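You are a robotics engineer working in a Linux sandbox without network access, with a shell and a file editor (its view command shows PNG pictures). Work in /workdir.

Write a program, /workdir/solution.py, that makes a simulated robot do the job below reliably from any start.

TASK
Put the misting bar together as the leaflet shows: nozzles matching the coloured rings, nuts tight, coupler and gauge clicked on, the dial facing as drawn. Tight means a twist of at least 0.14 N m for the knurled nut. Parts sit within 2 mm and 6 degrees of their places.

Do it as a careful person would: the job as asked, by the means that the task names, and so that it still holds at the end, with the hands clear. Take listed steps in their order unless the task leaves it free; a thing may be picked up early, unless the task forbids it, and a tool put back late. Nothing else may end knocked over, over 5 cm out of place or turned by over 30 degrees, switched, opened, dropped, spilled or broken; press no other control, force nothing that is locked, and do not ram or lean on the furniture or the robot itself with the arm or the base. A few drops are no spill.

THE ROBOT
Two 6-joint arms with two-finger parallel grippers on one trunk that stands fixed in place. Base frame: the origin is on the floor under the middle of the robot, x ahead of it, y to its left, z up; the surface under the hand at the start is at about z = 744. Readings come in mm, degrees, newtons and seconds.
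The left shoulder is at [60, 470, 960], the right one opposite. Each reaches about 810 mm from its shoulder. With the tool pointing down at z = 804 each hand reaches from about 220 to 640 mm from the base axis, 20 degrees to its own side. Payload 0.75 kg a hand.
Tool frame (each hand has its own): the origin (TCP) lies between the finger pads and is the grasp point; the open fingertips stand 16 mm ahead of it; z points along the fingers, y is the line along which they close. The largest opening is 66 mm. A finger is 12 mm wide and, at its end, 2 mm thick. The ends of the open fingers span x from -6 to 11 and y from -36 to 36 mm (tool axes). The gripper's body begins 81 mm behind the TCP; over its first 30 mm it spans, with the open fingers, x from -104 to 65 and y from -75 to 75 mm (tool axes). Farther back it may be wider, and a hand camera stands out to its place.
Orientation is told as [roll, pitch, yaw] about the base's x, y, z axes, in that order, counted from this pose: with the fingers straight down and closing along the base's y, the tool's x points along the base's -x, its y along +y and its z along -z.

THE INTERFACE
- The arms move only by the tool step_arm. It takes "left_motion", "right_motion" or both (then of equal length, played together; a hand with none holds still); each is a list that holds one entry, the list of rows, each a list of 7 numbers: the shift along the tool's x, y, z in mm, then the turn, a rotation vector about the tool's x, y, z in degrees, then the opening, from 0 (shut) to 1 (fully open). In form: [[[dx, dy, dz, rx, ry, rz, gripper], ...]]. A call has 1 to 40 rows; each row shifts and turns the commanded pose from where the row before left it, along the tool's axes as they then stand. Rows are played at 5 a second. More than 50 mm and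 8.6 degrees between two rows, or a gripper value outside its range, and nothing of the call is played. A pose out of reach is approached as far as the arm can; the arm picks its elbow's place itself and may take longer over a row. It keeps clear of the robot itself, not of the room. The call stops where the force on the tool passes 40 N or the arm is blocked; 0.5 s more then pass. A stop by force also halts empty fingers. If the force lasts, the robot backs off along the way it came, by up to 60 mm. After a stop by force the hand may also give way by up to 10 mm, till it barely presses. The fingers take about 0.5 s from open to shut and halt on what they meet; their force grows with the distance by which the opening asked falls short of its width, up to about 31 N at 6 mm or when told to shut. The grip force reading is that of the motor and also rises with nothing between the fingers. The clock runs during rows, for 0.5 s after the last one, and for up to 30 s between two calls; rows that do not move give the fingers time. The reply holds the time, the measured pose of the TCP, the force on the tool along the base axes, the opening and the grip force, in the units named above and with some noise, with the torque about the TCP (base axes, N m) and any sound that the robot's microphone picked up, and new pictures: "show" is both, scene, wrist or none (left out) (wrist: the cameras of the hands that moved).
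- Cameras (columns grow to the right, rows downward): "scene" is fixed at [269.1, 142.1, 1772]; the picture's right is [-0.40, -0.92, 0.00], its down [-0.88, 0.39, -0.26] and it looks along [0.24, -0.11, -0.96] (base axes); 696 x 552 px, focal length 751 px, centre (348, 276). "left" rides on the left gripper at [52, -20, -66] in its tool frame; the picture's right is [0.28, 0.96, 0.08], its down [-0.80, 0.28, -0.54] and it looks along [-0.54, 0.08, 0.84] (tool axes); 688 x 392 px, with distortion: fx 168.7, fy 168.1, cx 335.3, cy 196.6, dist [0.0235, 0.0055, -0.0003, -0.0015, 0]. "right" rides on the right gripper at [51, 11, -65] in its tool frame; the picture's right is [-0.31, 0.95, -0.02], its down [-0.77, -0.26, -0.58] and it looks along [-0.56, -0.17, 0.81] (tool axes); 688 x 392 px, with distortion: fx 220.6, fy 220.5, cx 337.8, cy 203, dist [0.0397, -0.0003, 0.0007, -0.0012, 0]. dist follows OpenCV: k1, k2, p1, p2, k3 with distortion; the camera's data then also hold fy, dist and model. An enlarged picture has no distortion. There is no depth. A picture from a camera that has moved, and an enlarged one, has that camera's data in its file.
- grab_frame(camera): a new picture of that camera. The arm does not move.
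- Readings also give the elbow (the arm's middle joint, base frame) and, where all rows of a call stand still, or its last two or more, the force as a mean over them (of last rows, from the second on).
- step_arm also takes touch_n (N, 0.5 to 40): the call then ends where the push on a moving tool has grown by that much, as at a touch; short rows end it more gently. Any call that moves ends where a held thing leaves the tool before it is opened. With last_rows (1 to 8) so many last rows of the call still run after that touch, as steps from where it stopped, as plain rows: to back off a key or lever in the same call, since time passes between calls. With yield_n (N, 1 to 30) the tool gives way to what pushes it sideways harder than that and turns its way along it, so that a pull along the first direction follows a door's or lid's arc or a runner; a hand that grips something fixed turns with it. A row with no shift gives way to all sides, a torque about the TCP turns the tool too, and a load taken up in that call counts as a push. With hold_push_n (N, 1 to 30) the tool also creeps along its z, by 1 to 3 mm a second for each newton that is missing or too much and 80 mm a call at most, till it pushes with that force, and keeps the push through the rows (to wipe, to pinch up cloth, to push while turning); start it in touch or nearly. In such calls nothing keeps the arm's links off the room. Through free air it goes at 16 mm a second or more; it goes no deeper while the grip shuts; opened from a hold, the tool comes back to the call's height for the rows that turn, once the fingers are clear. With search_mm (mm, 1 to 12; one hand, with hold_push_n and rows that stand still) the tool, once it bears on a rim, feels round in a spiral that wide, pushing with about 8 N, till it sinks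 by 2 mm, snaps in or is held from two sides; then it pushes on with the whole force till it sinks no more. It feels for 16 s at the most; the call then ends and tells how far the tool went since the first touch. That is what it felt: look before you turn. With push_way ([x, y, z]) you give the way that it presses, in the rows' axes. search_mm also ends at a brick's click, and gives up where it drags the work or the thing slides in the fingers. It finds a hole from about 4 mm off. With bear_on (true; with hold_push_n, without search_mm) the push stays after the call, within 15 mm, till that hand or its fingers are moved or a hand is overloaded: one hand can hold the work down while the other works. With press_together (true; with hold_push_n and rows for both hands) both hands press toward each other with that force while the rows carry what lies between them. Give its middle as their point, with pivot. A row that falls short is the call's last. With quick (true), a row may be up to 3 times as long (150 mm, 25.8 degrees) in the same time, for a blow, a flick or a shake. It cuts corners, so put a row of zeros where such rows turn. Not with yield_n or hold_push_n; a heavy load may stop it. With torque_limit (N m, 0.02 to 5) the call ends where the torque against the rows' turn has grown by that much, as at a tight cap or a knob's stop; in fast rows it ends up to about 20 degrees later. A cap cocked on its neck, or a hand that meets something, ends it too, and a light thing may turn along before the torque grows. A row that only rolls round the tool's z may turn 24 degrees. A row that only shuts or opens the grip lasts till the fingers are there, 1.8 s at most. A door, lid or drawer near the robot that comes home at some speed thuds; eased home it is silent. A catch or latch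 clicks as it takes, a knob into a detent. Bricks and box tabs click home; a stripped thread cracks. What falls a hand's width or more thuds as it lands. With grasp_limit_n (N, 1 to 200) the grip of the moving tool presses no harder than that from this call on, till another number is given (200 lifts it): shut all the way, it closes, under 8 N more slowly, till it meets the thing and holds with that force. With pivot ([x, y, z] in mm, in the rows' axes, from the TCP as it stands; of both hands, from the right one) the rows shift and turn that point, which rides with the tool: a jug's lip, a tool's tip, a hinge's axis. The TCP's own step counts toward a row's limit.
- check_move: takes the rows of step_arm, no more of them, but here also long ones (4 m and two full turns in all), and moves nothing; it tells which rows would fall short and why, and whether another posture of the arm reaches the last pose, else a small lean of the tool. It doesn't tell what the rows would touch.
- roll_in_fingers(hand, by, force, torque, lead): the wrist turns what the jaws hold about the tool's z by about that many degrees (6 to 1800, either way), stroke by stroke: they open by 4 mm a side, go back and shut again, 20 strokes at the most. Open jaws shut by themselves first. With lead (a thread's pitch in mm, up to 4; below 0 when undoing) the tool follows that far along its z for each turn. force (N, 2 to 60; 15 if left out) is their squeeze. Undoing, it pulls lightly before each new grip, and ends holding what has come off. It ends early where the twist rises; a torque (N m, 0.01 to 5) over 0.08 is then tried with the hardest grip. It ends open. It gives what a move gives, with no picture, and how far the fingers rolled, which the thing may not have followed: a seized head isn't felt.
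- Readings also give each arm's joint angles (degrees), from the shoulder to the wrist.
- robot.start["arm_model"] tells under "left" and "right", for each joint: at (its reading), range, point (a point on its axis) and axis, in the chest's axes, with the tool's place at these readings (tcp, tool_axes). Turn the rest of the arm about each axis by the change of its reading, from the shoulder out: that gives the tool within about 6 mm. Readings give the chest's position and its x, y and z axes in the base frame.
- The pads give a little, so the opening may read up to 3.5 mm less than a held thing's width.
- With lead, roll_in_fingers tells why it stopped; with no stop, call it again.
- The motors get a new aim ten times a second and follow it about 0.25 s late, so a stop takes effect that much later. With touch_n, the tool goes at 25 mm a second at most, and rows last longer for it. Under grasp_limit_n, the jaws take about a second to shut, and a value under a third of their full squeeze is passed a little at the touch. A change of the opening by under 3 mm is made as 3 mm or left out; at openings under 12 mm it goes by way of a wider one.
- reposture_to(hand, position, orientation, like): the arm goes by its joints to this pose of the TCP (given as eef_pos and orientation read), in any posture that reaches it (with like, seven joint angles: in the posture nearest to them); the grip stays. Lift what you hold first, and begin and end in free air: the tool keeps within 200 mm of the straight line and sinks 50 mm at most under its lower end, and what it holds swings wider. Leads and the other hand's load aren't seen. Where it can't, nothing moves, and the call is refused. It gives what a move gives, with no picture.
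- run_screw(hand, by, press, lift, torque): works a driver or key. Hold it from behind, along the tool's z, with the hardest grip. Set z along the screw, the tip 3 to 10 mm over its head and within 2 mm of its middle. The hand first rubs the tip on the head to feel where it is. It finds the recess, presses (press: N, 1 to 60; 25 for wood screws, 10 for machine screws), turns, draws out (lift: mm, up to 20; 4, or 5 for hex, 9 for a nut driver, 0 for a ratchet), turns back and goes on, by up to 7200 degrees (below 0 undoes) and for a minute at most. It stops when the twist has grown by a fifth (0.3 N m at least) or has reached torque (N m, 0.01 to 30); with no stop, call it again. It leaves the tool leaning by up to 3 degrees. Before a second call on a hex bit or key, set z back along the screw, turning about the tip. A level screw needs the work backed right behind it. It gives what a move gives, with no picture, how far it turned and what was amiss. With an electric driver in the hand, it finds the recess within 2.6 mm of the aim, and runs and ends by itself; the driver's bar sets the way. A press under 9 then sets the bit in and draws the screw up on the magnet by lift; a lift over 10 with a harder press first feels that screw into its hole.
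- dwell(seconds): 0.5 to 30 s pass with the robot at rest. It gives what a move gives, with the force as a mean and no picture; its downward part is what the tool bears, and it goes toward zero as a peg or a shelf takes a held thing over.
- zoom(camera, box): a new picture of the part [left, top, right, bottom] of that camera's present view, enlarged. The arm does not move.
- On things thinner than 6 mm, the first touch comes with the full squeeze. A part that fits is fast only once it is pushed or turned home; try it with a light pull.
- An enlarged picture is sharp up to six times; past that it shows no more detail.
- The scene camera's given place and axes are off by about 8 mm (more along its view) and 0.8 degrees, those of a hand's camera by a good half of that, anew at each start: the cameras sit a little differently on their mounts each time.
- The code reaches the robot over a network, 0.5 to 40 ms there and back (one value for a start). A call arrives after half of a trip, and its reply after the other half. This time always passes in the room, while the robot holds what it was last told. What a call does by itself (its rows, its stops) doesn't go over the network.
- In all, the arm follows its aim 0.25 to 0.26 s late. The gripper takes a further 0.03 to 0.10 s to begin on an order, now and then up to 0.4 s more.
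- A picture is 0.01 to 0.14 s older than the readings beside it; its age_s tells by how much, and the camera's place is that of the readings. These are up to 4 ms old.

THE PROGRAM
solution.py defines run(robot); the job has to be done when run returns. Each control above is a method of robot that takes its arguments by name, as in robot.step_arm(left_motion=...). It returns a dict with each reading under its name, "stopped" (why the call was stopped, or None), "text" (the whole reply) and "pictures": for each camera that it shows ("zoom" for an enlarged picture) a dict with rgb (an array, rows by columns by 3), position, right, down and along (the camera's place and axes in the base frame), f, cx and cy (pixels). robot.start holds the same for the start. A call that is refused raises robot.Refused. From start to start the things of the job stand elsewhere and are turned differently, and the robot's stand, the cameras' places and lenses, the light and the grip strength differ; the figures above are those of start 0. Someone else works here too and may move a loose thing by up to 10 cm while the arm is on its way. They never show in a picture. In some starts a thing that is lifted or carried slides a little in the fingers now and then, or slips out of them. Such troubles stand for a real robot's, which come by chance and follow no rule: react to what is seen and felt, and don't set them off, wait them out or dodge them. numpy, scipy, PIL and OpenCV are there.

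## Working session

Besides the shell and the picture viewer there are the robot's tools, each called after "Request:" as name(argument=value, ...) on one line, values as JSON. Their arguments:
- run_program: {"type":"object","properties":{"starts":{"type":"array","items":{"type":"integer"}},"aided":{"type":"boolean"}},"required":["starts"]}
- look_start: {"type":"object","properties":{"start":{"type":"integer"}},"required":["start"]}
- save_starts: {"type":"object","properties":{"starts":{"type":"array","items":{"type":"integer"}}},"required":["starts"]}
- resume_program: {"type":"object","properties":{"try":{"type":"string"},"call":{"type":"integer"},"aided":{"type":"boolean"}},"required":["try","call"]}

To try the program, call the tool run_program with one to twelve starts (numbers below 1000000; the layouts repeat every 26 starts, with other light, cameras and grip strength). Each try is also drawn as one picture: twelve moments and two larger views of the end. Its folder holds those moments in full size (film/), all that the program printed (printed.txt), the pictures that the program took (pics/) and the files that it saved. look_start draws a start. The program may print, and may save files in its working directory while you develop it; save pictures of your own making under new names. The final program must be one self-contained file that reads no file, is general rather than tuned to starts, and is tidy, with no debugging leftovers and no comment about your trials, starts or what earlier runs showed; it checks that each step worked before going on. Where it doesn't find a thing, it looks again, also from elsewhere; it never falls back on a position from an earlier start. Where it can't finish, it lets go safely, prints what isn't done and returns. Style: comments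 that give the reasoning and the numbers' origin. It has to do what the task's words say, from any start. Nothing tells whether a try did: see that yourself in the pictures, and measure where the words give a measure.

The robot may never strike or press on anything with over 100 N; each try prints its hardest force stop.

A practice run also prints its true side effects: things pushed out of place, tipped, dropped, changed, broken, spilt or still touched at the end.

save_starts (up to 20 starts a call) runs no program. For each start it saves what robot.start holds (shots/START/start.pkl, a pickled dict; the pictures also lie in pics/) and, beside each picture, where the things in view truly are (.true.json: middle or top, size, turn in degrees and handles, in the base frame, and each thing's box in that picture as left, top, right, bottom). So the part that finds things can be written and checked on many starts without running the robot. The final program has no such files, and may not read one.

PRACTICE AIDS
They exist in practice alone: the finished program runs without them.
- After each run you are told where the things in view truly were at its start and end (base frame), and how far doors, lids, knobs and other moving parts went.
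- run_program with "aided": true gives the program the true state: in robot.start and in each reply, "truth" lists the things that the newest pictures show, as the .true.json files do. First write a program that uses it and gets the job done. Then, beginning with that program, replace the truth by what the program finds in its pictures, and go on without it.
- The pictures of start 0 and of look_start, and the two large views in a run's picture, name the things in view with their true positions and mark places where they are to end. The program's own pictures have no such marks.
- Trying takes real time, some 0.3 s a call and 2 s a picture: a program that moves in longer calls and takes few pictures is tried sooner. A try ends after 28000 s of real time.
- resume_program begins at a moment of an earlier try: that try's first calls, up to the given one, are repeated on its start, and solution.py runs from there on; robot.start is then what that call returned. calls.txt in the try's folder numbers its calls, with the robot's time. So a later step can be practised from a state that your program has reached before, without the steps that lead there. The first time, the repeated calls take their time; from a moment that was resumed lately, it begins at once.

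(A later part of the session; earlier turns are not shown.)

```bash
cd /workdir && cat src/j_job.py
```

```text
# ----------------------------------------------------------------------------------------------
# The job.
# ----------------------------------------------------------------------------------------------

# Heights over its seat at which a part first meets what it goes on, and at which it is safely on.
ENTRY = {"strainer": (22, 10), "nozzle": (6, 3), "nut": (28, 4), "coupler": (16, 6), "gauge": (16, 6)}
PITCH = 2.15  # of the nuts, from their sinking
ASKEW = (2, 2, 6, 11, 11, 10)  # about so far off is a part that has stuck on its way into a seat

# One carry of a part: the tool's poses at both ends, and the seat or the place on the table.
Leg = collections.namedtuple("Leg", "hand part width start end place seat")


class Unfinished(Exception):
    """A step can't be done."""


class Seat:
    """One place on the bar that is to get a part."""

    def __init__(self, kind, x):
        self.kind, self.x = kind, x
        self.step = kind.split()[-1]
        self.place = shift(x, 0, SEAT_HEIGHT[self.step])
        self.spread = (0.6, 0.6, 0.8, 1.5, 1.5, 4 * (kind == "gauge"))  # of a part that rests in it
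        self.part = None
        self.tried = self.turned = self.fast = False
        self.stops = 0

    def holds(self, part):
        """Whether a part that rides on the bar sits low and straight here."""
        miss = difference(part.local(), self.place)
        return miss[2] < 3 and norm(miss[3:5]) < 8

    @property
    def done(self):
        return bool(self.part and (self.fast or self.step in ("strainer", "nozzle")))


class Job(Handler):
    def __init__(self, robot):
        super().__init__(robot)
        # In the leaflet's order.
        self.seats = [Seat(kind, x) for kinds in (["strainer"] * 5, NOZZLES, ["nut"] * 5) for kind, x in zip(kinds, PORT_X)]
        self.seats += [Seat(kind, x) for kind, x in STUB_X.items()]
        self.table_outline = self.bar_home = None

    def stack(self, seat):
        return [other.part for other in self.seats if other.x == seat.x and other.part]

    def spare(self, seats):
        """The parts that are still to be fitted to these seats."""
        fitted = [seat.part for seat in self.seats]
        return [part for part in self.parts if part not in fitted and any(part.kind == seat.kind for seat in seats)]

    def misplaced(self, seats):
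        """Those of them that are stuck on the bar, askew or the wrong way round."""
        return [part for part in self.spare(seats) if part.parent is self.bar]

    def open_seats(self):
        """The seats that are left of the first step that isn't done."""
        seats = [seat for seat in self.seats if not seat.done]
        return [seat for seat in seats if seat.step == seats[0].step]

    def review(self, picture, fallen=True):
        """Parts can also be knocked or taken out of their seats, as long as nothing holds them."""
        super().review(picture, fallen)
        held_down = [seat.x for seat in self.seats if seat.turned or seat.fast]
        for seat in self.seats:
            if seat.part and self.bar.known and seat.x not in held_down and self.vanished(picture, seat.part):
                log("unseated", seat.kind, seat.x)  # DBG
                seat.part.parent = seat.part = None

    def discover(self, picture, fallen=True):
        """A missing part may also be in a seat that it was brought to."""
        for seat in self.seats:
            part = next((part for part in self.missing() if part.kind == seat.kind), None)
            if part and self.bar.known and seat.tried and not seat.part and not self.misplaced([seat]):
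                part.attach(self.bar, seat.place, seat.spread)
                if not self.measure(picture, part, support=0.7, slide=ASKEW):
                    part.parent = None
                elif seat.holds(part):
                    log("reseated", seat.kind, seat.x)  # DBG
                    seat.part = part
        super().discover(picture, fallen)

    def reach_seat(self, seat):
        # The fingertips end just above the port, nearer than the terrain's margins allow.
        place = self.bar.pose() @ shift(z=5 * (seat.step == "strainer")) @ seat.place
        return Reach(self.hands, seat.kind, place, self.terrain(*self.stack(seat), *self.misplaced([seat])))

    def relays(self, part):
        """Places at which a part can be set down on its way: roomy spots among the other things."""
        terrain = self.terrain(part)
        spots = np.array([spot for spot in itertools.product(*(np.arange(*r, 15.0) for r in WORK_AREA))
                          if cv2.pointPolygonTest(self.table_outline, spot, False) > 0])
        spans = np.array([norm(spots - hand.base[:2, 3], axis=1) for hand in self.hands])
        room = terrain.room(spots)
        merit = np.minimum(room, 75) - 0.25 * np.maximum(spans.max(0) - 570, 0) - np.maximum(spans.min(0) - 580, 0)
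        tilt = max(angle_between(part.pose()[:3, 2], UP), 90 * (part.parent in self.hands))
        rests = RESTS[part.kind] + (180,) * (part.kind == "nut")
        tips = [tip for tip in rests if abs(tip) < tilt + 60]  # never farther from upright
        relays = []
        for _ in range(8):
            best = merit.argmax()
            merit[norm(spots - spots[best], axis=1) < 70] = -np.inf
            for tip in tips:
                if room[best] > (28 if tip == 0 else 65 if part.kind == "gauge" else 42):
                    headings = np.arange(0, 360, 45) if tip or part.kind == "gauge" else [0]
                    places = shift(*spots[best], self.level()) @ spin("z", headings) @ resting(part.kind, tip)
                    relays += [Reach(self.hands, part.kind, place, terrain) for place in places]
        return relays

    def pairing(self, seats):
        """The parts at hand, how to take each, how to reach each seat, and the cost of each pair."""
        held = [part for hand in self.hands for part in self.held_by(hand)]
        parts = held or self.misplaced(seats) or [part for part in self.spare(seats) if part.known]
        starts = [None if held else self.reach(part) for part in parts]
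        taking = [start.costs if start else holding_costs(self.hands, part) for start, part in zip(starts, parts)]
        goals = [self.reach_seat(seat) for seat in seats]
        costs = [[min((first + goal.costs).min(), first.min() + goal.costs.min() + RELAY_COST)
                  if part.kind == seat.kind else np.inf for seat, goal in zip(seats, goals)]
                 for part, first in zip(parts, taking)]
        return parts, starts, taking, goals, np.reshape(costs, (len(parts), len(seats)))

    def plan(self, seats):
        """Pair parts with seats; for the easiest pair that can be served, if any, give the next leg."""
        parts, starts, taking, goals, costs = self.pairing(seats)
        for p, s in sorted(zip(*linear_sum_assignment(costs.clip(0, 100))), key=lambda pair: costs[pair]):
            cost, hand, grasp, stop = first_leg(taking[p], goals[s], [])
            if cost > costs[p, s] + 1 and np.isfinite(taking[p].min() + goals[s].costs.min()):
                cost, hand, grasp, stop = first_leg(taking[p], goals[s], self.relays(parts[p]))
            if np.isfinite(cost):
                log("LEG", parts[p].kind, parts[p].pose()[:2, 3], self.hands[hand].side, "cost %.1f" % cost, "to", seats[s].x if stop is goals[s] else stop.place[:3, 3], "lean", np.degrees(np.arccos(-np.array([starts[p].poses[hand, grasp, 2, 2] if starts[p] else 0, stop.poses[hand, grasp, 2, 2]]).clip(-1, 1))))  # DBG
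                return Leg(self.hands[hand], parts[p], grasps(parts[p].kind)[1][grasp],
                           starts[p] and starts[p].poses[hand, grasp], stop.poses[hand, grasp],
                           stop.place, seats[s] if stop is goals[s] else None)
        return None

    def release(self, hand):
        """Let go after bearing on the bar. The push is ended first, or the hand would drop."""
        self.bar.blur(JOSTLE)
        hand.settle()
        self.let_go(hand)

    def put_away(self):
        """Set down whatever a hand holds."""
        for hand in self.hands:
            for part in self.held_by(hand):
                holding = holding_costs(self.hands, part)
                stops = [stop for stop in self.relays(part) if np.isfinite((stop.costs + holding).min())]
                if stops:
                    stop = min(stops, key=lambda stop: (stop.costs + holding).min() - RELAY_COST * stop.place[2, 2])
                    self.set_down(hand, part, stop.best(holding)[1], stop.place)

    def make_room(self, cost, trouble):
        """The bar may shield a part from a leaning hand, or stand too far out. Slide it, no farther
        than it takes to bring down the given cost function."""
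        self.put_away()
        start, place = self.bar.pose(), self.bar.place
        around, outside = self.terrain(self.bar, *(seat.part for seat in self.seats)), surface(self.bar.pieces, 8)
        reach = Reach(self.hands, "bar", start, self.terrain())
        best = np.inf, None, None
        for by in np.concatenate([ring(0, radius) for radius in (20, 40, 70)]):
            ending = np.array([strain(hand, shift(*by) @ poses) for hand, poses in zip(self.hands, reach.poses)])
            way = shift(*np.outer(by, (0.25, 0.5, 0.75, 1)), z=1) @ start
            total = norm(by) / 15 + around.crowding(way, outside).max() + (reach.costs + ending).min()
            if total < best[0]:
                self.bar.place = shift(*by) @ place
                best = min(best, (total + cost(), by, ending), key=lambda option: option[0])
                self.bar.place = place
        total, by, ending = best
        log("ROOM", trouble, total, by)  # DBG
        if np.isinf(total) or any(map(self.held_by, self.hands)):
            raise Unfinished(trouble)
        hand, pose, width = reach.best(ending)
        if self.seize(self.bar, hand, pose, width):
            hold = inverse(hand.pose()) @ self.bar.pose()
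            hand.press(line(hand.aim, by, 3), 3)
            self.bar.place = shift(*difference(hand.pose() @ hold, self.bar.pose())[:2]) @ self.bar.place
            self.bar_home = self.bar.pose()
            self.release(hand)
            self.look(hand)

    def insert(self, hand, part, pose, seat):
        """Lower the held part into its seat and let go of it. If it doesn't go in, it stays held."""
        entry, enough = ENTRY[seat.step]
        below = self.stack(seat)
        self.travel(hand, shift(z=entry + 30) @ pose)
        self.look(hand)
        if not self.bar.known or self.stack(seat) != below:
            return
        if not self.check_hold(hand, part):
            return self.put_away()
        place = self.bar.pose() @ seat.place
        goal = self.pose_for(part, place)
        if apart(goal, pose) > 0.28:
            log("far from plan", difference(goal, pose))  # DBG
            return
        clicks, seat.tried = self.clicks, True
        # The part beneath may stand a millimetre off the middle. A nut has to pass over it, and yet
        # meet the thread on its middle, or that jerks the bar and the loose nozzles hop off.
        aside = 0.7 * difference(below[-1].pose(), place)[:2] if below else (0, 0)
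        hand.land(shift(*aside, entry + 6) @ goal)
        left = hand.sink(goal, aside)
        log("inserted", seat.kind, seat.x, left)  # DBG
        self.bar.blur(JOSTLE)
        seat.fast = seat.step in STUB_X and self.clicks > clicks  # an easy fit clicks on already
        if left > enough and not seat.fast:
            hand.failures.append(pose)
            hand.draw_out(shift(*aside, entry + 3) @ goal)
            self.lift(hand)
            if seat.step == "nut":  # it hides the nozzle, which may have come off
                self.put_away()
                self.look_down_on(hand, goal[:3, 3], 160)
            return
        part.attach(self.bar, seat.place, seat.spread)
        seat.part = part
        self.let_go(hand)
        if not seat.fast:
            self.inspect(hand, seat)

    def inspect(self, hand, seat):
        """Check from just above that a part sits low and straight in its seat. Else the seat counts as
        empty again, and the part is taken anew or looked for."""
        self.look(hand)
        part = seat.part
        if part and part.known and not seat.turned:
            if not self.measure(self.close_up(hand, part), part, slide=ASKEW):
                part.parent = None
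            log("seated", bool(part.parent), difference(part.local(), seat.place))  # DBG
            if not (part.known and seat.holds(part)):
                seat.part = None

    def uncover(self, seat):
        """Take a loose part off again, since one beneath it has gone."""
        reach = self.reach_seat(seat)
        if np.isinf(reach.costs.min()):
            raise Unfinished(f"a part is missing under a {seat.kind}")
        if self.take(seat.part, *reach.best()):
            seat.part = None

    def bring(self, seats):
        """Get a part one leg nearer to one of these empty seats."""
        if not any(part.known for part in self.spare(seats)):
            raise Unfinished(f"no {seats[0].kind} was found")
        leg = self.plan(seats)
        if not leg:
            self.make_room(lambda: self.pairing(seats)[-1].min(), f"a {seats[0].kind} is out of reach")
        elif leg.start is None or self.take(leg.part, leg.hand, leg.start, leg.width):
            if leg.seat:
                self.insert(leg.hand, leg.part, leg.end, leg.seat)
            else:
                self.set_down(leg.hand, leg.part, leg.end, leg.place)

    def dial_is_right(self, hand, gauge):
        """The gauge's outline is the same from both sides, so look at the face that is turned to the
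        robot: the dial is about as pale as the tube beneath it, the back a third as pale."""
        side = -np.sign(self.bar.pose()[0, 1])
        spot = apply(gauge.pose(), (0, 45 * side, 0))
        bearing = heading(-side * self.bar.pose()[:3, 1]) - heading(spot - hand.base[:3, 3])
        self.look_down_on(hand, spot, 170, wrap(bearing))
        picture = self.picture(hand.camera)
        view, brightness = View(picture, self.in_sight()), []
        for thing, points in ((gauge, apply(GAUGE_HEAD, np.insert(ring(0, 8), 2, 9 * side, axis=1))),
                              (self.bar, [(x, 16 * side, TUBE_HEIGHT + 4) for x in range(170, 210, 4)])):
            points = apply(thing.pose(), points)
            pixels = picture.project(points)
            shown = picture.shows(pixels) & [hit >= 0 and view.items[hit][0] is thing for hit in view.first_hits(pixels)]
            if shown.sum() < 3:
                return True
            brightness.append(np.median(sample(picture.rgb, pixels[None, shown])))
        log("dial", side, *map(float, brightness))  # DBG
        return (brightness[0] > 0.55 * brightness[1]) == (side < 0)

    def click_on(self, seat):
        """Take the coupler or the gauge anew where it rests, as upright as a hand can, and press it home.
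        Its stub lies beyond the bar's feet, so the other hand has to hold the far end down."""
        part, far = seat.part, self.seats[-1 if seat.kind == "coupler" else -2]
        near = int(part.pose()[1, 3] < self.bar.pose()[1, 3])
        only = np.where(np.eye(2), 0, np.inf)[..., None]  # extra costs that leave just one hand

        def reaches():
            pressing, end = self.reach(part), self.bar.pose() @ shift(far.x, 0, COLLAR_TOP)
            pressing.costs[np.abs(pressing.poses[..., 2, 1]) > 0.2] = np.inf  # in slanting jaws the gauge swivels
            return pressing, Reach(self.hands, "coupler", end, self.terrain(far.part))

        def cost():
            pressing, holding = reaches()
            return pressing.costs[near].min() + holding.costs[1 - near].min()

        if np.isinf(cost()):
            return self.make_room(cost, f"the {part.kind} can't be pressed")
        if part.kind == "gauge" and not self.dial_is_right(self.hands[near], part):
            part.place, seat.part = part.place @ spin("z", 180), None
        if not (seat.part and part.known):
            return
        pressing, holding = reaches()
        hand, pose, width = pressing.best(only[near])
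        helper, rest, girth = holding.best(only[1 - near])
        hold = inverse(part.pose()) @ pose
        if self.seize(self.bar, helper, rest, girth if far.part else 2 * STUB_RADIUS[far.kind]):
            helper.press([helper.aim] * 6, 4)
            self.bar.blur(JOSTLE)
            if part.known and self.seize(part, hand, part.pose() @ hold, width):
                self.press_home(hand, seat, hold)
            else:
                self.inspect(hand, seat)
            self.release(helper)

    def press_home(self, hand, seat, hold):
        """Press harder and harder till it clicks, which takes up to about 25 N, and make up for the arm
        giving way. The heading is set first, since a gauge that has clicked no longer swivels."""
        hand.press([hand.turned(difference(self.bar.pose() @ hold, hand.pose())[5])] * 4, 2)
        straight, clicks, pushes = hand.pose(), self.clicks, [12, 18, 22, 26, 30, 30]
        with contextlib.suppress(Blocked):  # the joints' friction may take the reading over its limit
            while pushes and self.clicks == clicks:
                log("press", pushes[0], hand.force, difference(straight, hand.pose()))  # DBG
                aim = nudged(hand.aim, difference(straight, hand.pose()) * (1, 1, 0, 1, 1, 1))
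                hand.press([aim] * 12, pushes.pop(0), yield_n=2)
        seat.fast = self.clicks > clicks
        if seat.fast:
            seat.part.attach(self.bar, shift(seat.x, 0, COLLAR_TOP), seat.spread)
        else:
            seat.part.blur(seat.spread)
            hand.failures.append(straight)
        self.release(hand)

    def screw(self, seat):
        """Give a nut one stroke. It is tight once it is seen to be down and resists the turn."""
        nut = seat.part

        def strokes():
            stroke = best_stroke(self.hands, nut.pose(), self.terrain(*self.stack(seat)))[1]
            return 1080 / (5 * len(stroke)) if len(stroke) else np.inf

        if strokes() > 20:
            return self.make_room(strokes, "a nut can't be turned")
        hand, stroke = best_stroke(self.hands, nut.pose(), self.terrain(*self.stack(seat)))
        nut.attach(self.bar, shift(seat.x, 0, nut.local()[2, 3]), (0.2, 0.2, 0.8, 0, 0, 0))
        if not self.seize(nut, hand, nut.pose() @ stroke[0], HOLDS["nut"][1]):
            return self.inspect(hand, seat)
        log("stroke", seat.x, hand.side, 5 * len(stroke) - 5, "nut", nut.local()[2, 3], "bar", self.bar.pose()[:2, 3], heading(self.bar.pose()[:3, 0]))  # DBG
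        # A swinging tool drags the bar by some millimetres, so each stroke also leads back a little.
        if not any(other.turned for other in self.seats) or apart(self.bar.pose(), self.bar_home) > 0.2:
            self.bar_home = self.bar.pose()
        seat.turned = True
        back = (self.bar_home @ nut.local() - nut.pose())[:2, 3].clip(-6, 6)
        turned, stiff = self.twist(hand, shift(*np.linspace(0, back, len(stroke)).T) @ nut.pose() @ stroke)
        nut.place = shift(z=-PITCH * turned / 360) @ nut.place
        # The more often it resists, the less its measured height has to bear that out.
        seat.stops += stiff
        seat.fast = stiff and nut.local()[2, 3] < NUT_HOME + min(seat.stops, 3) and self.nip_up(hand)
        if stiff and not seat.fast: log("stiff", seat.x, turned, nut.local()[2, 3])  # DBG
        self.release(hand)

    def twist(self, hand, poses):
        """Turn a nut through these true tool poses. Gives how far it went, and whether it then
        resisted. The light push starts the thread and keeps the bar from being lifted."""
        joints = np.array([hand.joints_at(hand.reading_for(pose)) for pose in poses])
        aims = hand.base @ links(joints + hand.joints_at(hand.aim) - joints[0])[-1]
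        stiff = False
        try:
            hand.press(aims[1:], 3, torque_limit=0.12)  # a free nut takes next to nothing
        except Blocked as stop:
            stiff = "torque" in str(stop)
        return 5 * norm(joints - hand.joints, axis=1).argmin(), stiff

    def nip_up(self, hand):
        """Go on in small turns until the twist is well over the 0.14 N m that the task asks for, as
        the reading includes some 0.05 N m of friction. At about 0.3 the bar turns on the table."""
        twists = []
        while len(twists) < 6 and max(twists[1:], default=0) < 0.27:
            hand.press([hand.turned(-4)], 6)
            twists.append(hand.torque[2])
        log("nip", *twists)  # DBG
        return max(twists) > 0.22

    def advance(self, seats):
        """Make the next move for the open seats of a step."""
        empty = [seat for seat in seats if not seat.part]
        covers = [upper for lower, upper in itertools.combinations(self.seats, 2)
                  if lower in empty and upper.x == lower.x and upper.part]
        if any(covers or part not in self.spare(empty) for hand in self.hands for part in self.held_by(hand)):
            self.put_away()
        elif covers:
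            self.uncover(covers[-1])
        elif empty:
            self.bring(empty)
        elif seats[0].step == "nut":
            self.screw(seats[0])
        else:
            self.click_on(seats[0])

    def work(self):
        """Go through the leaflet's steps. Every move begins with a new look and a new plan, so one
        that went wrong is simply followed by another."""
        moves = collections.Counter()
        while seats := self.open_seats():
            progress = sum(seat.done + bool(seat.part) for seat in self.seats)
            if not moves[progress] and progress in (10, 20, 25, 30, 31, 32, 33): save(self, f"p{progress}")  # DBG
            moves[progress] += 1
            if moves[progress] > (45 if seats[0].turned else 20):
                raise Unfinished(f"the {seats[0].step} step didn't succeed after many tries")
            with self.guarded():
                self.search([self.bar] + self.spare(seats))
                if not self.bar.known:
                    raise Unfinished("the bar wasn't found")
                if self.open_seats() == seats:
                    self.advance(seats)

    def prepare(self):
        self.survey()
        with self.guarded():
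            self.search(self.things)
        if not self.bar.known:
            raise Unfinished("the bar wasn't found")
        self.table_outline = cv2.convexHull(np.array([t.pose()[:2, 3] for t in self.known()], np.float32))
        save(self, "prep")  # DBG

    def withdraw(self):
        """Leave the hands empty and clear of the work."""
        for _ in range(3):
            with self.guarded():
                self.put_away()
                for hand in self.hands:
                    self.park(hand)


def run(robot):
    job = Job(robot)
    try:
        job.prepare()
        job.work()
    except Unfinished as trouble:
        print(f"Stopped: {trouble}.")
        log("UNFINISHED", trouble)  # DBG
    job.withdraw()
    undone = [f"{seat.kind} at {seat.x} mm is {'loose' if seat.part else 'missing'}"
              for seat in job.seats if not seat.done]
    print(f"Not done: {', '.join(undone)}." if undone else "The misting bar is assembled.")
```

```bash
cd /workdir && cat src/f_motion.py src/i_handling.py
```

```text
class Blocked(Exception):
    """A move that should have been free was stopped."""


def eased(count):
    """Shares of a way, row by row, that start and end slowly."""
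    return (1 - np.cos(np.linspace(0, np.pi, int(count) + 2)[1:])) / 2


def line(start, by, pace=12):
    """Poses along a straight nudge, about `pace` mm apart."""
    by = np.pad(np.asarray(by, float), (0, 6 - len(by)))
    return [nudged(start, by * share) for share in eased(max(norm(by[:3]) / pace, norm(by[3:]) / 4))]


class Hand(Arm):
    """An arm that can be moved. The robot never tells the pose it is commanded to, and rows count
    from that pose, so `aim` keeps track of it."""

    RANGE = np.array([(-174, -103, 3, -174, 3, -174), (174, 69.8, 177, 174, 125, 174)])

    def __init__(self, rig, side):
        super().__init__(rig.belief, side, rig.robot.start)
        self.rig = rig
        self.aim = self.reading.copy()
        self.opening = OPEN
        self.failures = []  # true poses at which something went wrong; plans try others first

    def joints_at(self, aims):
        return solve(inverse(self.base) @ aims)

    def swing(self, start, end, pace=1.0):
        """Aims that lead from one to another with all joints turning evenly."""
        start, end = self.joints_at(start), self.joints_at(end)
        poses = links(np.linspace(start, end, 21))[-1]
        steps = np.array([difference(b, a) for a, b in zip(poses, poses[1:])])
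        rows = 20 * max(norm(steps[:, :3], axis=1).max() / 30, norm(steps[:, 3:], axis=1).max() / 5.2)
        return list(self.base @ links(start + np.outer(eased(rows / pace + 1), end - start))[-1])

    def row_to(self, pose):
        # The robot rounds rows to 0.1 mm and 0.01 degrees.
        step = inverse(self.aim) @ pose
        move, twist = step[:3, 3].round(1), turn_vector(step[:3, :3]).round(2)
        self.aim = self.aim @ frame(turn(twist), move)
        return [*move.tolist(), *twist.tolist(), min(float(self.opening) / OPEN, 1.0)]

    def play(self, aims, **options):
        """Go through the aims, a row each, kept within the joints' ranges and a row's limits."""
        rows = []
        for aim in self.base @ links(self.joints_at(np.array(aims)).clip(*self.RANGE))[-1]:
            start, by = self.aim, difference(aim, self.aim)
            count = int(max(norm(by[:3]) / 49, norm(by[3:]) / 8.4)) + 1
            rows += [self.row_to(nudged(start, by * (k + 1) / count)) for k in range(count)]
        for first in range(0, len(rows), 40):
            reply = self.rig.call("step_arm", **{self.side + "_motion": [rows[first:first + 40]]}, **options)
            if reply["stopped"] or "out of reach" in reply["text"]:
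                self.aim = self.reading.copy()
                raise Blocked(reply["stopped"] or "a pose was out of reach")
        return reply

    def nudge(self, by, pace=12):
        return self.play(line(self.aim, by, pace))

    def grip(self, opening, **options):
        """Open or shut the fingers. A stop halts them too, so they are then told once more."""
        self.opening = opening
        for _ in range(2):
            with contextlib.suppress(Blocked):
                return self.play([self.aim] * 2, **options)

    def grasp(self):
        """Shut gently, then firmly. At full speed a fingertip may jam on a part's edge with a jolt."""
        for squeeze in (5, 200):
            self.grip(0, grasp_limit_n=squeeze)

    def settle(self):
        """Make the aim known after the robot has shifted it by itself: a move by the joints, even
        to where the hand already is, sets the aim outright."""
        self.aim = self.reading.copy()
        orientation = Rotation.from_matrix((self.aim @ DOWN)[:3, :3]).as_euler("xyz", degrees=True)
        with contextlib.suppress(Blocked):
            self.rig.call("reposture_to", hand=self.side, position=self.aim[:3, 3].tolist(),
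                          orientation=orientation.tolist(), like=self.angles.tolist())

    def press(self, aims, push, **options):
        """Go through the aims while bearing straight down with `push` newtons."""
        self.play(aims, hold_push_n=push, push_way=(-self.pose()[2, :3]).tolist(), **options)

    def turned(self, angle):
        """The aim, turned about the upright through the fingertips."""
        pivot = shift(*apply(self.pose(), PAD))
        return pivot @ spin("z", angle) @ inverse(pivot) @ self.aim

    def backlash(self, pose):
        """So far the aim has to come down before a hand that has risen to this pose follows it."""
        return 8 + 3.4 * RAD * norm(pose[:2, 3] - self.base[:2, 3])

    def correction(self, goal, turn=False):
        """The nudge that should bring the tool down to a true pose, given the joints' friction."""
        by = difference(goal, self.pose()) * np.repeat([1, turn], 3)
        lead = self.aim[:3, 3] - self.reading[:3, 3]
        out, across = spin("z", self.joints[0])[:3, :2].T
        # The waist only starts once its aim leads by about 0.12 degrees.
        side = np.sign(by[:3] @ across) * across
        if by[:3] @ side > 0.4:
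            by[:3] += side * max(0, 0.12 * RAD * norm(self.reading[:2, 3] - self.base[:2, 3]) - lead @ side)
        # Going in or out, shoulder and elbow work against each other. The one that has to reverse
        # sticks, and the tool drops; so no more of that is asked than the descent makes up for.
        outward, downward = self.joints_at(shift(*np.c_[out, -UP]) @ self.reading)[:, 1] - self.joints[1]
        limit = max(-by[2], 1) * max(downward / max(outward, 1e-3), 0.6 * (self.joints[2] > 70))
        by[:3] += out * (np.clip(by[:3] @ out, -limit, limit) - by[:3] @ out)
        return by

    def land(self, goal):
        """Come down on a true pose in shrinking steps; that is good to about a millimetre. Always
        sinking keeps the friction on one side. Only the first step turns, as turns shake the wrist."""
        for attempt in range(3):
            error = difference(goal, self.pose())
            if attempt or norm(error[3:]) > 3:
                aim = nudged(self.aim, error)
                aim[2, 3] = self.reading_for(goal)[2, 3] + 25 + self.backlash(goal)
                self.play(line(self.aim, difference(aim, self.aim), 20) + line(aim, -self.backlash(goal) * UP))
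            for step, share in enumerate((0.35, 0.35, 0, 0)):
                error = difference(goal, self.pose())
                log("  land", self.side, error, (self.aim - self.reading)[:3, 3], self.joints[2])  # DBG
                if error[2] < -1.5:
                    self.nudge(self.correction(shift(z=-error[2] * share) @ goal, turn=step == 0), 6)
            error = difference(goal, self.pose())
            log("  landed", attempt, error)  # DBG
            if norm(error[:2]) < 2.8 and error[2] < 4:
                return
        self.failures.append(goal)

    def sink(self, goal, aside=(0, 0)):
        """Go down to a true pose until something bears the hand with 5 N; all but the last 9 mm of
        the way lie `aside`. Gives the height that is left."""
        free = np.clip(self.force[2], 1.5, 3)
        for _ in range(20):
            height = self.pose()[2, 3] - goal[2, 3]
            if height < 0.6 or self.force[2] > free + 5:
                break
            height = max(height - 4.5, -1)
            by = self.correction(shift(*np.multiply(aside, height > 9), height) @ goal)
            self.nudge(by[:3] * (0.7, 0.7, 1), 0.7)
            log("  sink", difference(self.pose(), goal), (self.aim - self.reading)[:3, 3], self.force)  # DBG
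        return self.pose()[2, 3] - goal[2, 3]

    def draw_out(self, goal):
        """Rise straight up, and once off what bore the hand, toward a true pose. In a plain lift the
        wrist starts long before the shoulder and swings the tool several millimetres aside. Here the
        aim of each joint gains only what that joint still lacks."""
        start, end = self.reading.copy(), self.reading_for(goal)
        for _ in range(40):
            if self.reading[2, 3] > end[2, 3]:
                break
            ahead = (end if self.reading[2, 3] > start[2, 3] + 2.5 else start).copy()
            ahead[2, 3] = self.reading[2, 3] + 4
            self.play([self.base @ links(self.joints_at(self.aim) + 0.8 * (self.joints_at(ahead) - self.joints))[-1]])
            log("  draw", difference(self.pose(), goal), self.force)  # DBG


class Rig:
    def __init__(self, robot):
        self.robot, self.belief = robot, Belief()
        self.clicks = 0  # how many have been heard
        self.hands = [Hand(self, side) for side in ("left", "right")]
        self.scene = Camera(self.belief, "scene", None, robot.start, np.eye(4), (8, 8, 10, 0.7, 0.7, 0.7))

    def call(self, control, **arguments):
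        try:
            reply = getattr(self.robot, control)(**arguments)
        except self.robot.Refused as refusal:
            log("REFUSED", refusal)  # DBG
            raise Blocked(refusal) from refusal
        self.clicks += any(line.startswith("heard") and ("snap" in line or "click" in line)
                           for line in reply["text"].splitlines())
        note_call(self, control, reply)  # DBG
        if "left_eef_pos" in reply:
            for hand in self.hands:
                hand.read(reply)
        return reply

    def picture(self, camera, points=None):
        """The camera's whole view, or as much of it as shows the points, enlarged."""
        if camera.parent:
            camera.parent.blur((0.15, 0.15, 0.15, 0.05, 0.05, 0.05))  # a soft arm is never quite still
        if points is None:
            return Picture(self.call("grab_frame", camera=camera.name)["pictures"][camera.name], camera)
        lens = camera.lens
        size = np.array(lens["rgb"].shape[1::-1])
        seen = apply(inverse(camera.pose()), points)
        pixels = seen[:, :2] / np.maximum(seen[:, 2:], 1) * lens["f"] + (lens["cx"], lens["cy"])
        low, high = pixels.min(0).clip(0, size), pixels.max(0).clip(0, size)
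        half = size / 2 * np.clip(((high - low + 16) / size).max(), 1 / 6, 1)  # sharp up to six times
        middle = ((low + high) / 2).clip(half, size - half)
        box = np.r_[middle - half, middle + half].round().tolist()
        return Picture(self.call("zoom", camera=camera.name, box=box)["pictures"]["zoom"], camera)
# ----------------------------------------------------------------------------------------------
# Handling: going somewhere, looking round, taking a part and putting it down.
# ----------------------------------------------------------------------------------------------

HOVER = 40  # height from which a hand looks before it goes down
REST = 2  # still rows after a move: a picture is up to 0.14 s older than the readings
JOSTLE = np.array([1.5, 1.5, 0, 0, 0, 0.5])  # the loose bar moves about this much when it is worked on
# How a part can shift in the fingers, in the tool's axes: mostly along the flat pads, but it may roll too.
SLIDES = (2, 0.2, 2, 1, 8, 1), (4, 1, 4, 12, 20, 12)


def round_about(point, radius):
    return point + radius * np.r_[np.eye(3), -np.eye(3)]


class Handler(Bench):
    def held_by(self, hand):
        return [part for part in self.parts if part.parent is hand]

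    def terrain(self, *without):
        """The obstacles, leaving out the given things and whatever a hand holds."""
        return Terrain(self.level(), [t for t in self.known() if t not in without and t.parent not in self.hands])

    def reach(self, part):
        return Reach(self.hands, part.kind, part.pose(), self.terrain(part))

    def travel(self, hand, goal, park_other=True):
        """Go up, across and down to a true pose, no higher than the things on the way ask for. The
        last stretch always leads down, to take up the backlash."""
        if park_other:
            self.park(self.hands[hand is self.hands[0]])
        terrain, end = self.terrain(), hand.reading_for(goal)
        held = [apply(part.local(), surface(part.pieces, 6)) for part in self.held_by(hand)]
        points = np.concatenate([hand_points(hand, round(max(hand.width, hand.opening), -1))] + held)
        to_true = inverse(end) @ goal
        sag = shift(z=-max(hand.backlash(end), hand.backlash(hand.aim)))
        for top in max(hand.reading[2, 3], end[2, 3] + hand.backlash(end)) + np.arange(0, 260, 15):
            rise, fall = (shift(z=max(top - pose[2, 3], 0)) @ pose for pose in (hand.aim, end))
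            if not terrain.crowding(sag @ hand.swing(rise, fall, 0.25) @ to_true, points).any():
                break
        hand.play(line(hand.aim, difference(rise, hand.aim), 20) + hand.swing(rise, fall)
                  + line(fall, difference(end, fall), 20) + [end] * REST)

    def park(self, hand):
        """Draw a hand back to above its own side of the table, unless it is holding the bar."""
        place = hand.base @ shift(200, 0, 90) @ DOWN
        if (hand.opening or self.held_by(hand)) and norm(hand.pose()[:3, 3] - place[:3, 3]) > 40:
            self.travel(hand, place, park_other=False)

    def look(self, hand):
        picture = self.picture(hand.camera)
        self.review(picture)
        return picture

    def look_down_on(self, hand, point, height, bearing=0, fallen=True):
        """Review the table from above a point, with the camera facing about this way from the arm."""
        point = np.r_[point[:2], self.level()]
        turns = np.arange(-90, 91, 15)
        facing = spin("z", heading(point - hand.base[:3, 3]) + turns)[:, None]
        poses = shift(*point) @ facing @ spin("y", np.arange(-50, 21, 10)) @ DOWN @ shift(z=-height)
        costs = pose_costs(hand, shift(z=-30) @ poses, OPEN, self.terrain()) + ((turns[:, None] - bearing) / 45) ** 2
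        costs += strain(hand, poses) + np.where(self.leaflet.known or poses[..., 0, 3] < 480, 0, np.inf)
        if np.isfinite(costs.min()):
            hand.opening = 0 if self.held_by(hand) else OPEN
            with self.guarded():
                self.travel(hand, poses.reshape(-1, 4, 4)[costs.argmin()])
                self.review(self.picture(hand.camera), fallen)

    def scan(self):
        """Look for missing things with the scene camera, at need in enlarged parts. It is too far off
        to tell a part that has fallen over from other dark or coloured specks."""
        patches = [round_about((x, y, self.level()), 230) for x in (380, 640) for y in (0, -380, 380)]
        for points in [None] + patches:
            if self.missing():
                for hand in self.hands:
                    self.park(hand)
                self.discover(self.picture(self.scene, points), fallen=False)

    def survey(self):
        """First look round. Several views with each hand also tell how its arm truly stands."""
        for hand in self.hands:
            hand.settle()
        with self.guarded():
            self.scan()
        for hand in self.hands:
            side = np.sign(hand.base[1, 3])
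            middle = self.bar.pose()[1, 3] if self.bar.known else 0
            for x, y, bearing in ((400, np.clip(middle * side + 60, 60, 300), 50), (330, 150, -40), (450, 330, 0)):
                self.look_down_on(hand, (x, y * side), 200, bearing * side, fallen=False)
            for opening in (40, OPEN):
                hand.grip(opening)
                tips = apply(hand.pose(), [(0, -45, 16), (0, 45, 16), (0, 0, -20), (10, 0, 30)])
                self.measure(self.picture(hand.camera, tips), hand.fingers)

    def search(self, wanted):
        """Look from more and more places until the wanted things are found."""
        def lacking():
            return not all(thing.known for thing in wanted)

        if lacking():
            self.scan()
        for y, x in itertools.product((150, -150, 450, -450), (340, 600)):
            for hand in sorted(self.hands, key=lambda h: abs(h.base[1, 3] - y)):
                if lacking():
                    self.look_down_on(hand, (x, y), 190)

    def close_up(self, hand, part):
        """A picture of a part. A nut is enlarged less, or its shiny knurl would fray the outline."""
        return self.picture(hand.camera, round_about(part.corners().mean(0), 50 if part.kind in ("nut", "gauge") else 35))

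    def lift(self, hand):
        way = line(hand.aim, UP * (25 + hand.backlash(hand.aim)))
        hand.play(way + way[-1:] * REST)

    def let_go(self, hand):
        hand.grip(hand.width + 1 + PLAY)
        self.lift(hand)

    def seize(self, thing, hand, pose, width):
        """Shut the fingers on a thing with the planned tool pose. Gives False, with the hand clear
        again, if the thing turns out not to be where the plan had it."""
        planned = thing.pose()
        hand.opening = width + PLAY
        self.travel(hand, shift(z=HOVER) @ pose)
        picture = self.look(hand)
        if thing.parent is self.bar and thing.known:
            self.measure(picture, thing)
        elif thing.known and thing in self.parts:
            self.reconsider(picture, thing)
        if not thing.known or norm(difference(thing.pose(), planned)) > 12:
            hand.failures.append(pose)
            return False
        hand.land(off_table(thing.pose() @ inverse(planned) @ pose, hand.opening, self.level()))
        hand.grasp()
        log("took", thing.kind, hand.width, width)  # DBG
        if -5 < hand.width - width < 0.8:  # the pads give by up to 3.5 mm
            return True
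        hand.failures.append(pose)
        hand.grip(width + PLAY)
        self.lift(hand)
        if thing.parent is self.table and thing in self.parts:
            self.refute(thing)
        self.look(hand)
        return False

    def take(self, part, hand, pose, width):
        """Pick up a part. Gives False if the plan has to be made anew."""
        hold = inverse(part.pose()) @ pose
        if not self.seize(part, hand, pose, width):
            return False
        held = inverse(hand.pose()) @ part.pose()
        part.attach(hand, shift(y=-apply(held @ hold, PAD)[1]) @ held, (0.8, 0.4, 0.8, 1.5, 2, 1.5))
        self.lift(hand)
        return True

    def check_hold(self, hand, part):
        """Measure how a part sits in the fingers. Gives False if it is clearly not as it should be."""
        picture = self.close_up(hand, part)
        there = self.measure(picture, part, slide=SLIDES[0]) or self.measure(picture, part, slide=SLIDES[1])
        if there and part.kind == "nut" and self.upside_down(picture, part):
            log("UPSIDE DOWN")  # DBG
            part.attach(hand, part.local() @ shift(z=NUT_HEIGHT) @ spin("y", 180), (0.5,) * 6)
            return False
        return there is not False

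    def pose_for(self, part, place):
        """The tool pose that brings a held part to a place. A round part may have any heading there."""
        now = part.pose()
        if part.kind != "gauge":
            place = frame(turn(aligning(now[:3, 2], place[:3, 2])) @ now[:3, :3], place[:3, 3])
        return place @ inverse(part.local())

    def set_down(self, hand, part, pose, place):
        """Put the held part on the table."""
        self.travel(hand, shift(z=HOVER) @ pose)
        self.look(hand)
        self.check_hold(hand, part)
        goal = off_table(self.pose_for(part, place), hand.width, self.level())
        hand.land(shift(z=6) @ goal)
        hand.sink(goal)
        x, y, _ = part.pose()[:3, 3] - place[:3, 3]
        lies = place[2, 2] < 0.9
        part.attach(self.table, shift(x, y, -self.level()) @ place, (2, 2, 0.5 * lies, 2 * lies, 2 * lies, 5))
        self.let_go(hand)
        self.look(hand)

    @contextlib.contextmanager
    def guarded(self):
        """After a stop: note a part that has gone from the fingers, and get the hands free."""
        try:
            yield
        except Blocked:
            log("BLOCKED", sys.exc_info()[1], [f.name for f in traceback.extract_tb(sys.exc_info()[2])][2:-1])  # DBG
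            if self.bar.known:
                self.bar.blur(3 * JOSTLE)
            for hand in self.hands:
                for part in self.held_by(hand):
                    hand.grip(0)
                    if hand.width < 5:
                        part.parent = None
                if not self.held_by(hand) and hand.opening == 0:
                    hand.grip(hand.width + PLAY)
                with contextlib.suppress(Blocked):
                    if hand.pose()[2, 3] < self.level() + 150:
                        self.lift(hand)
                hand.settle()
```

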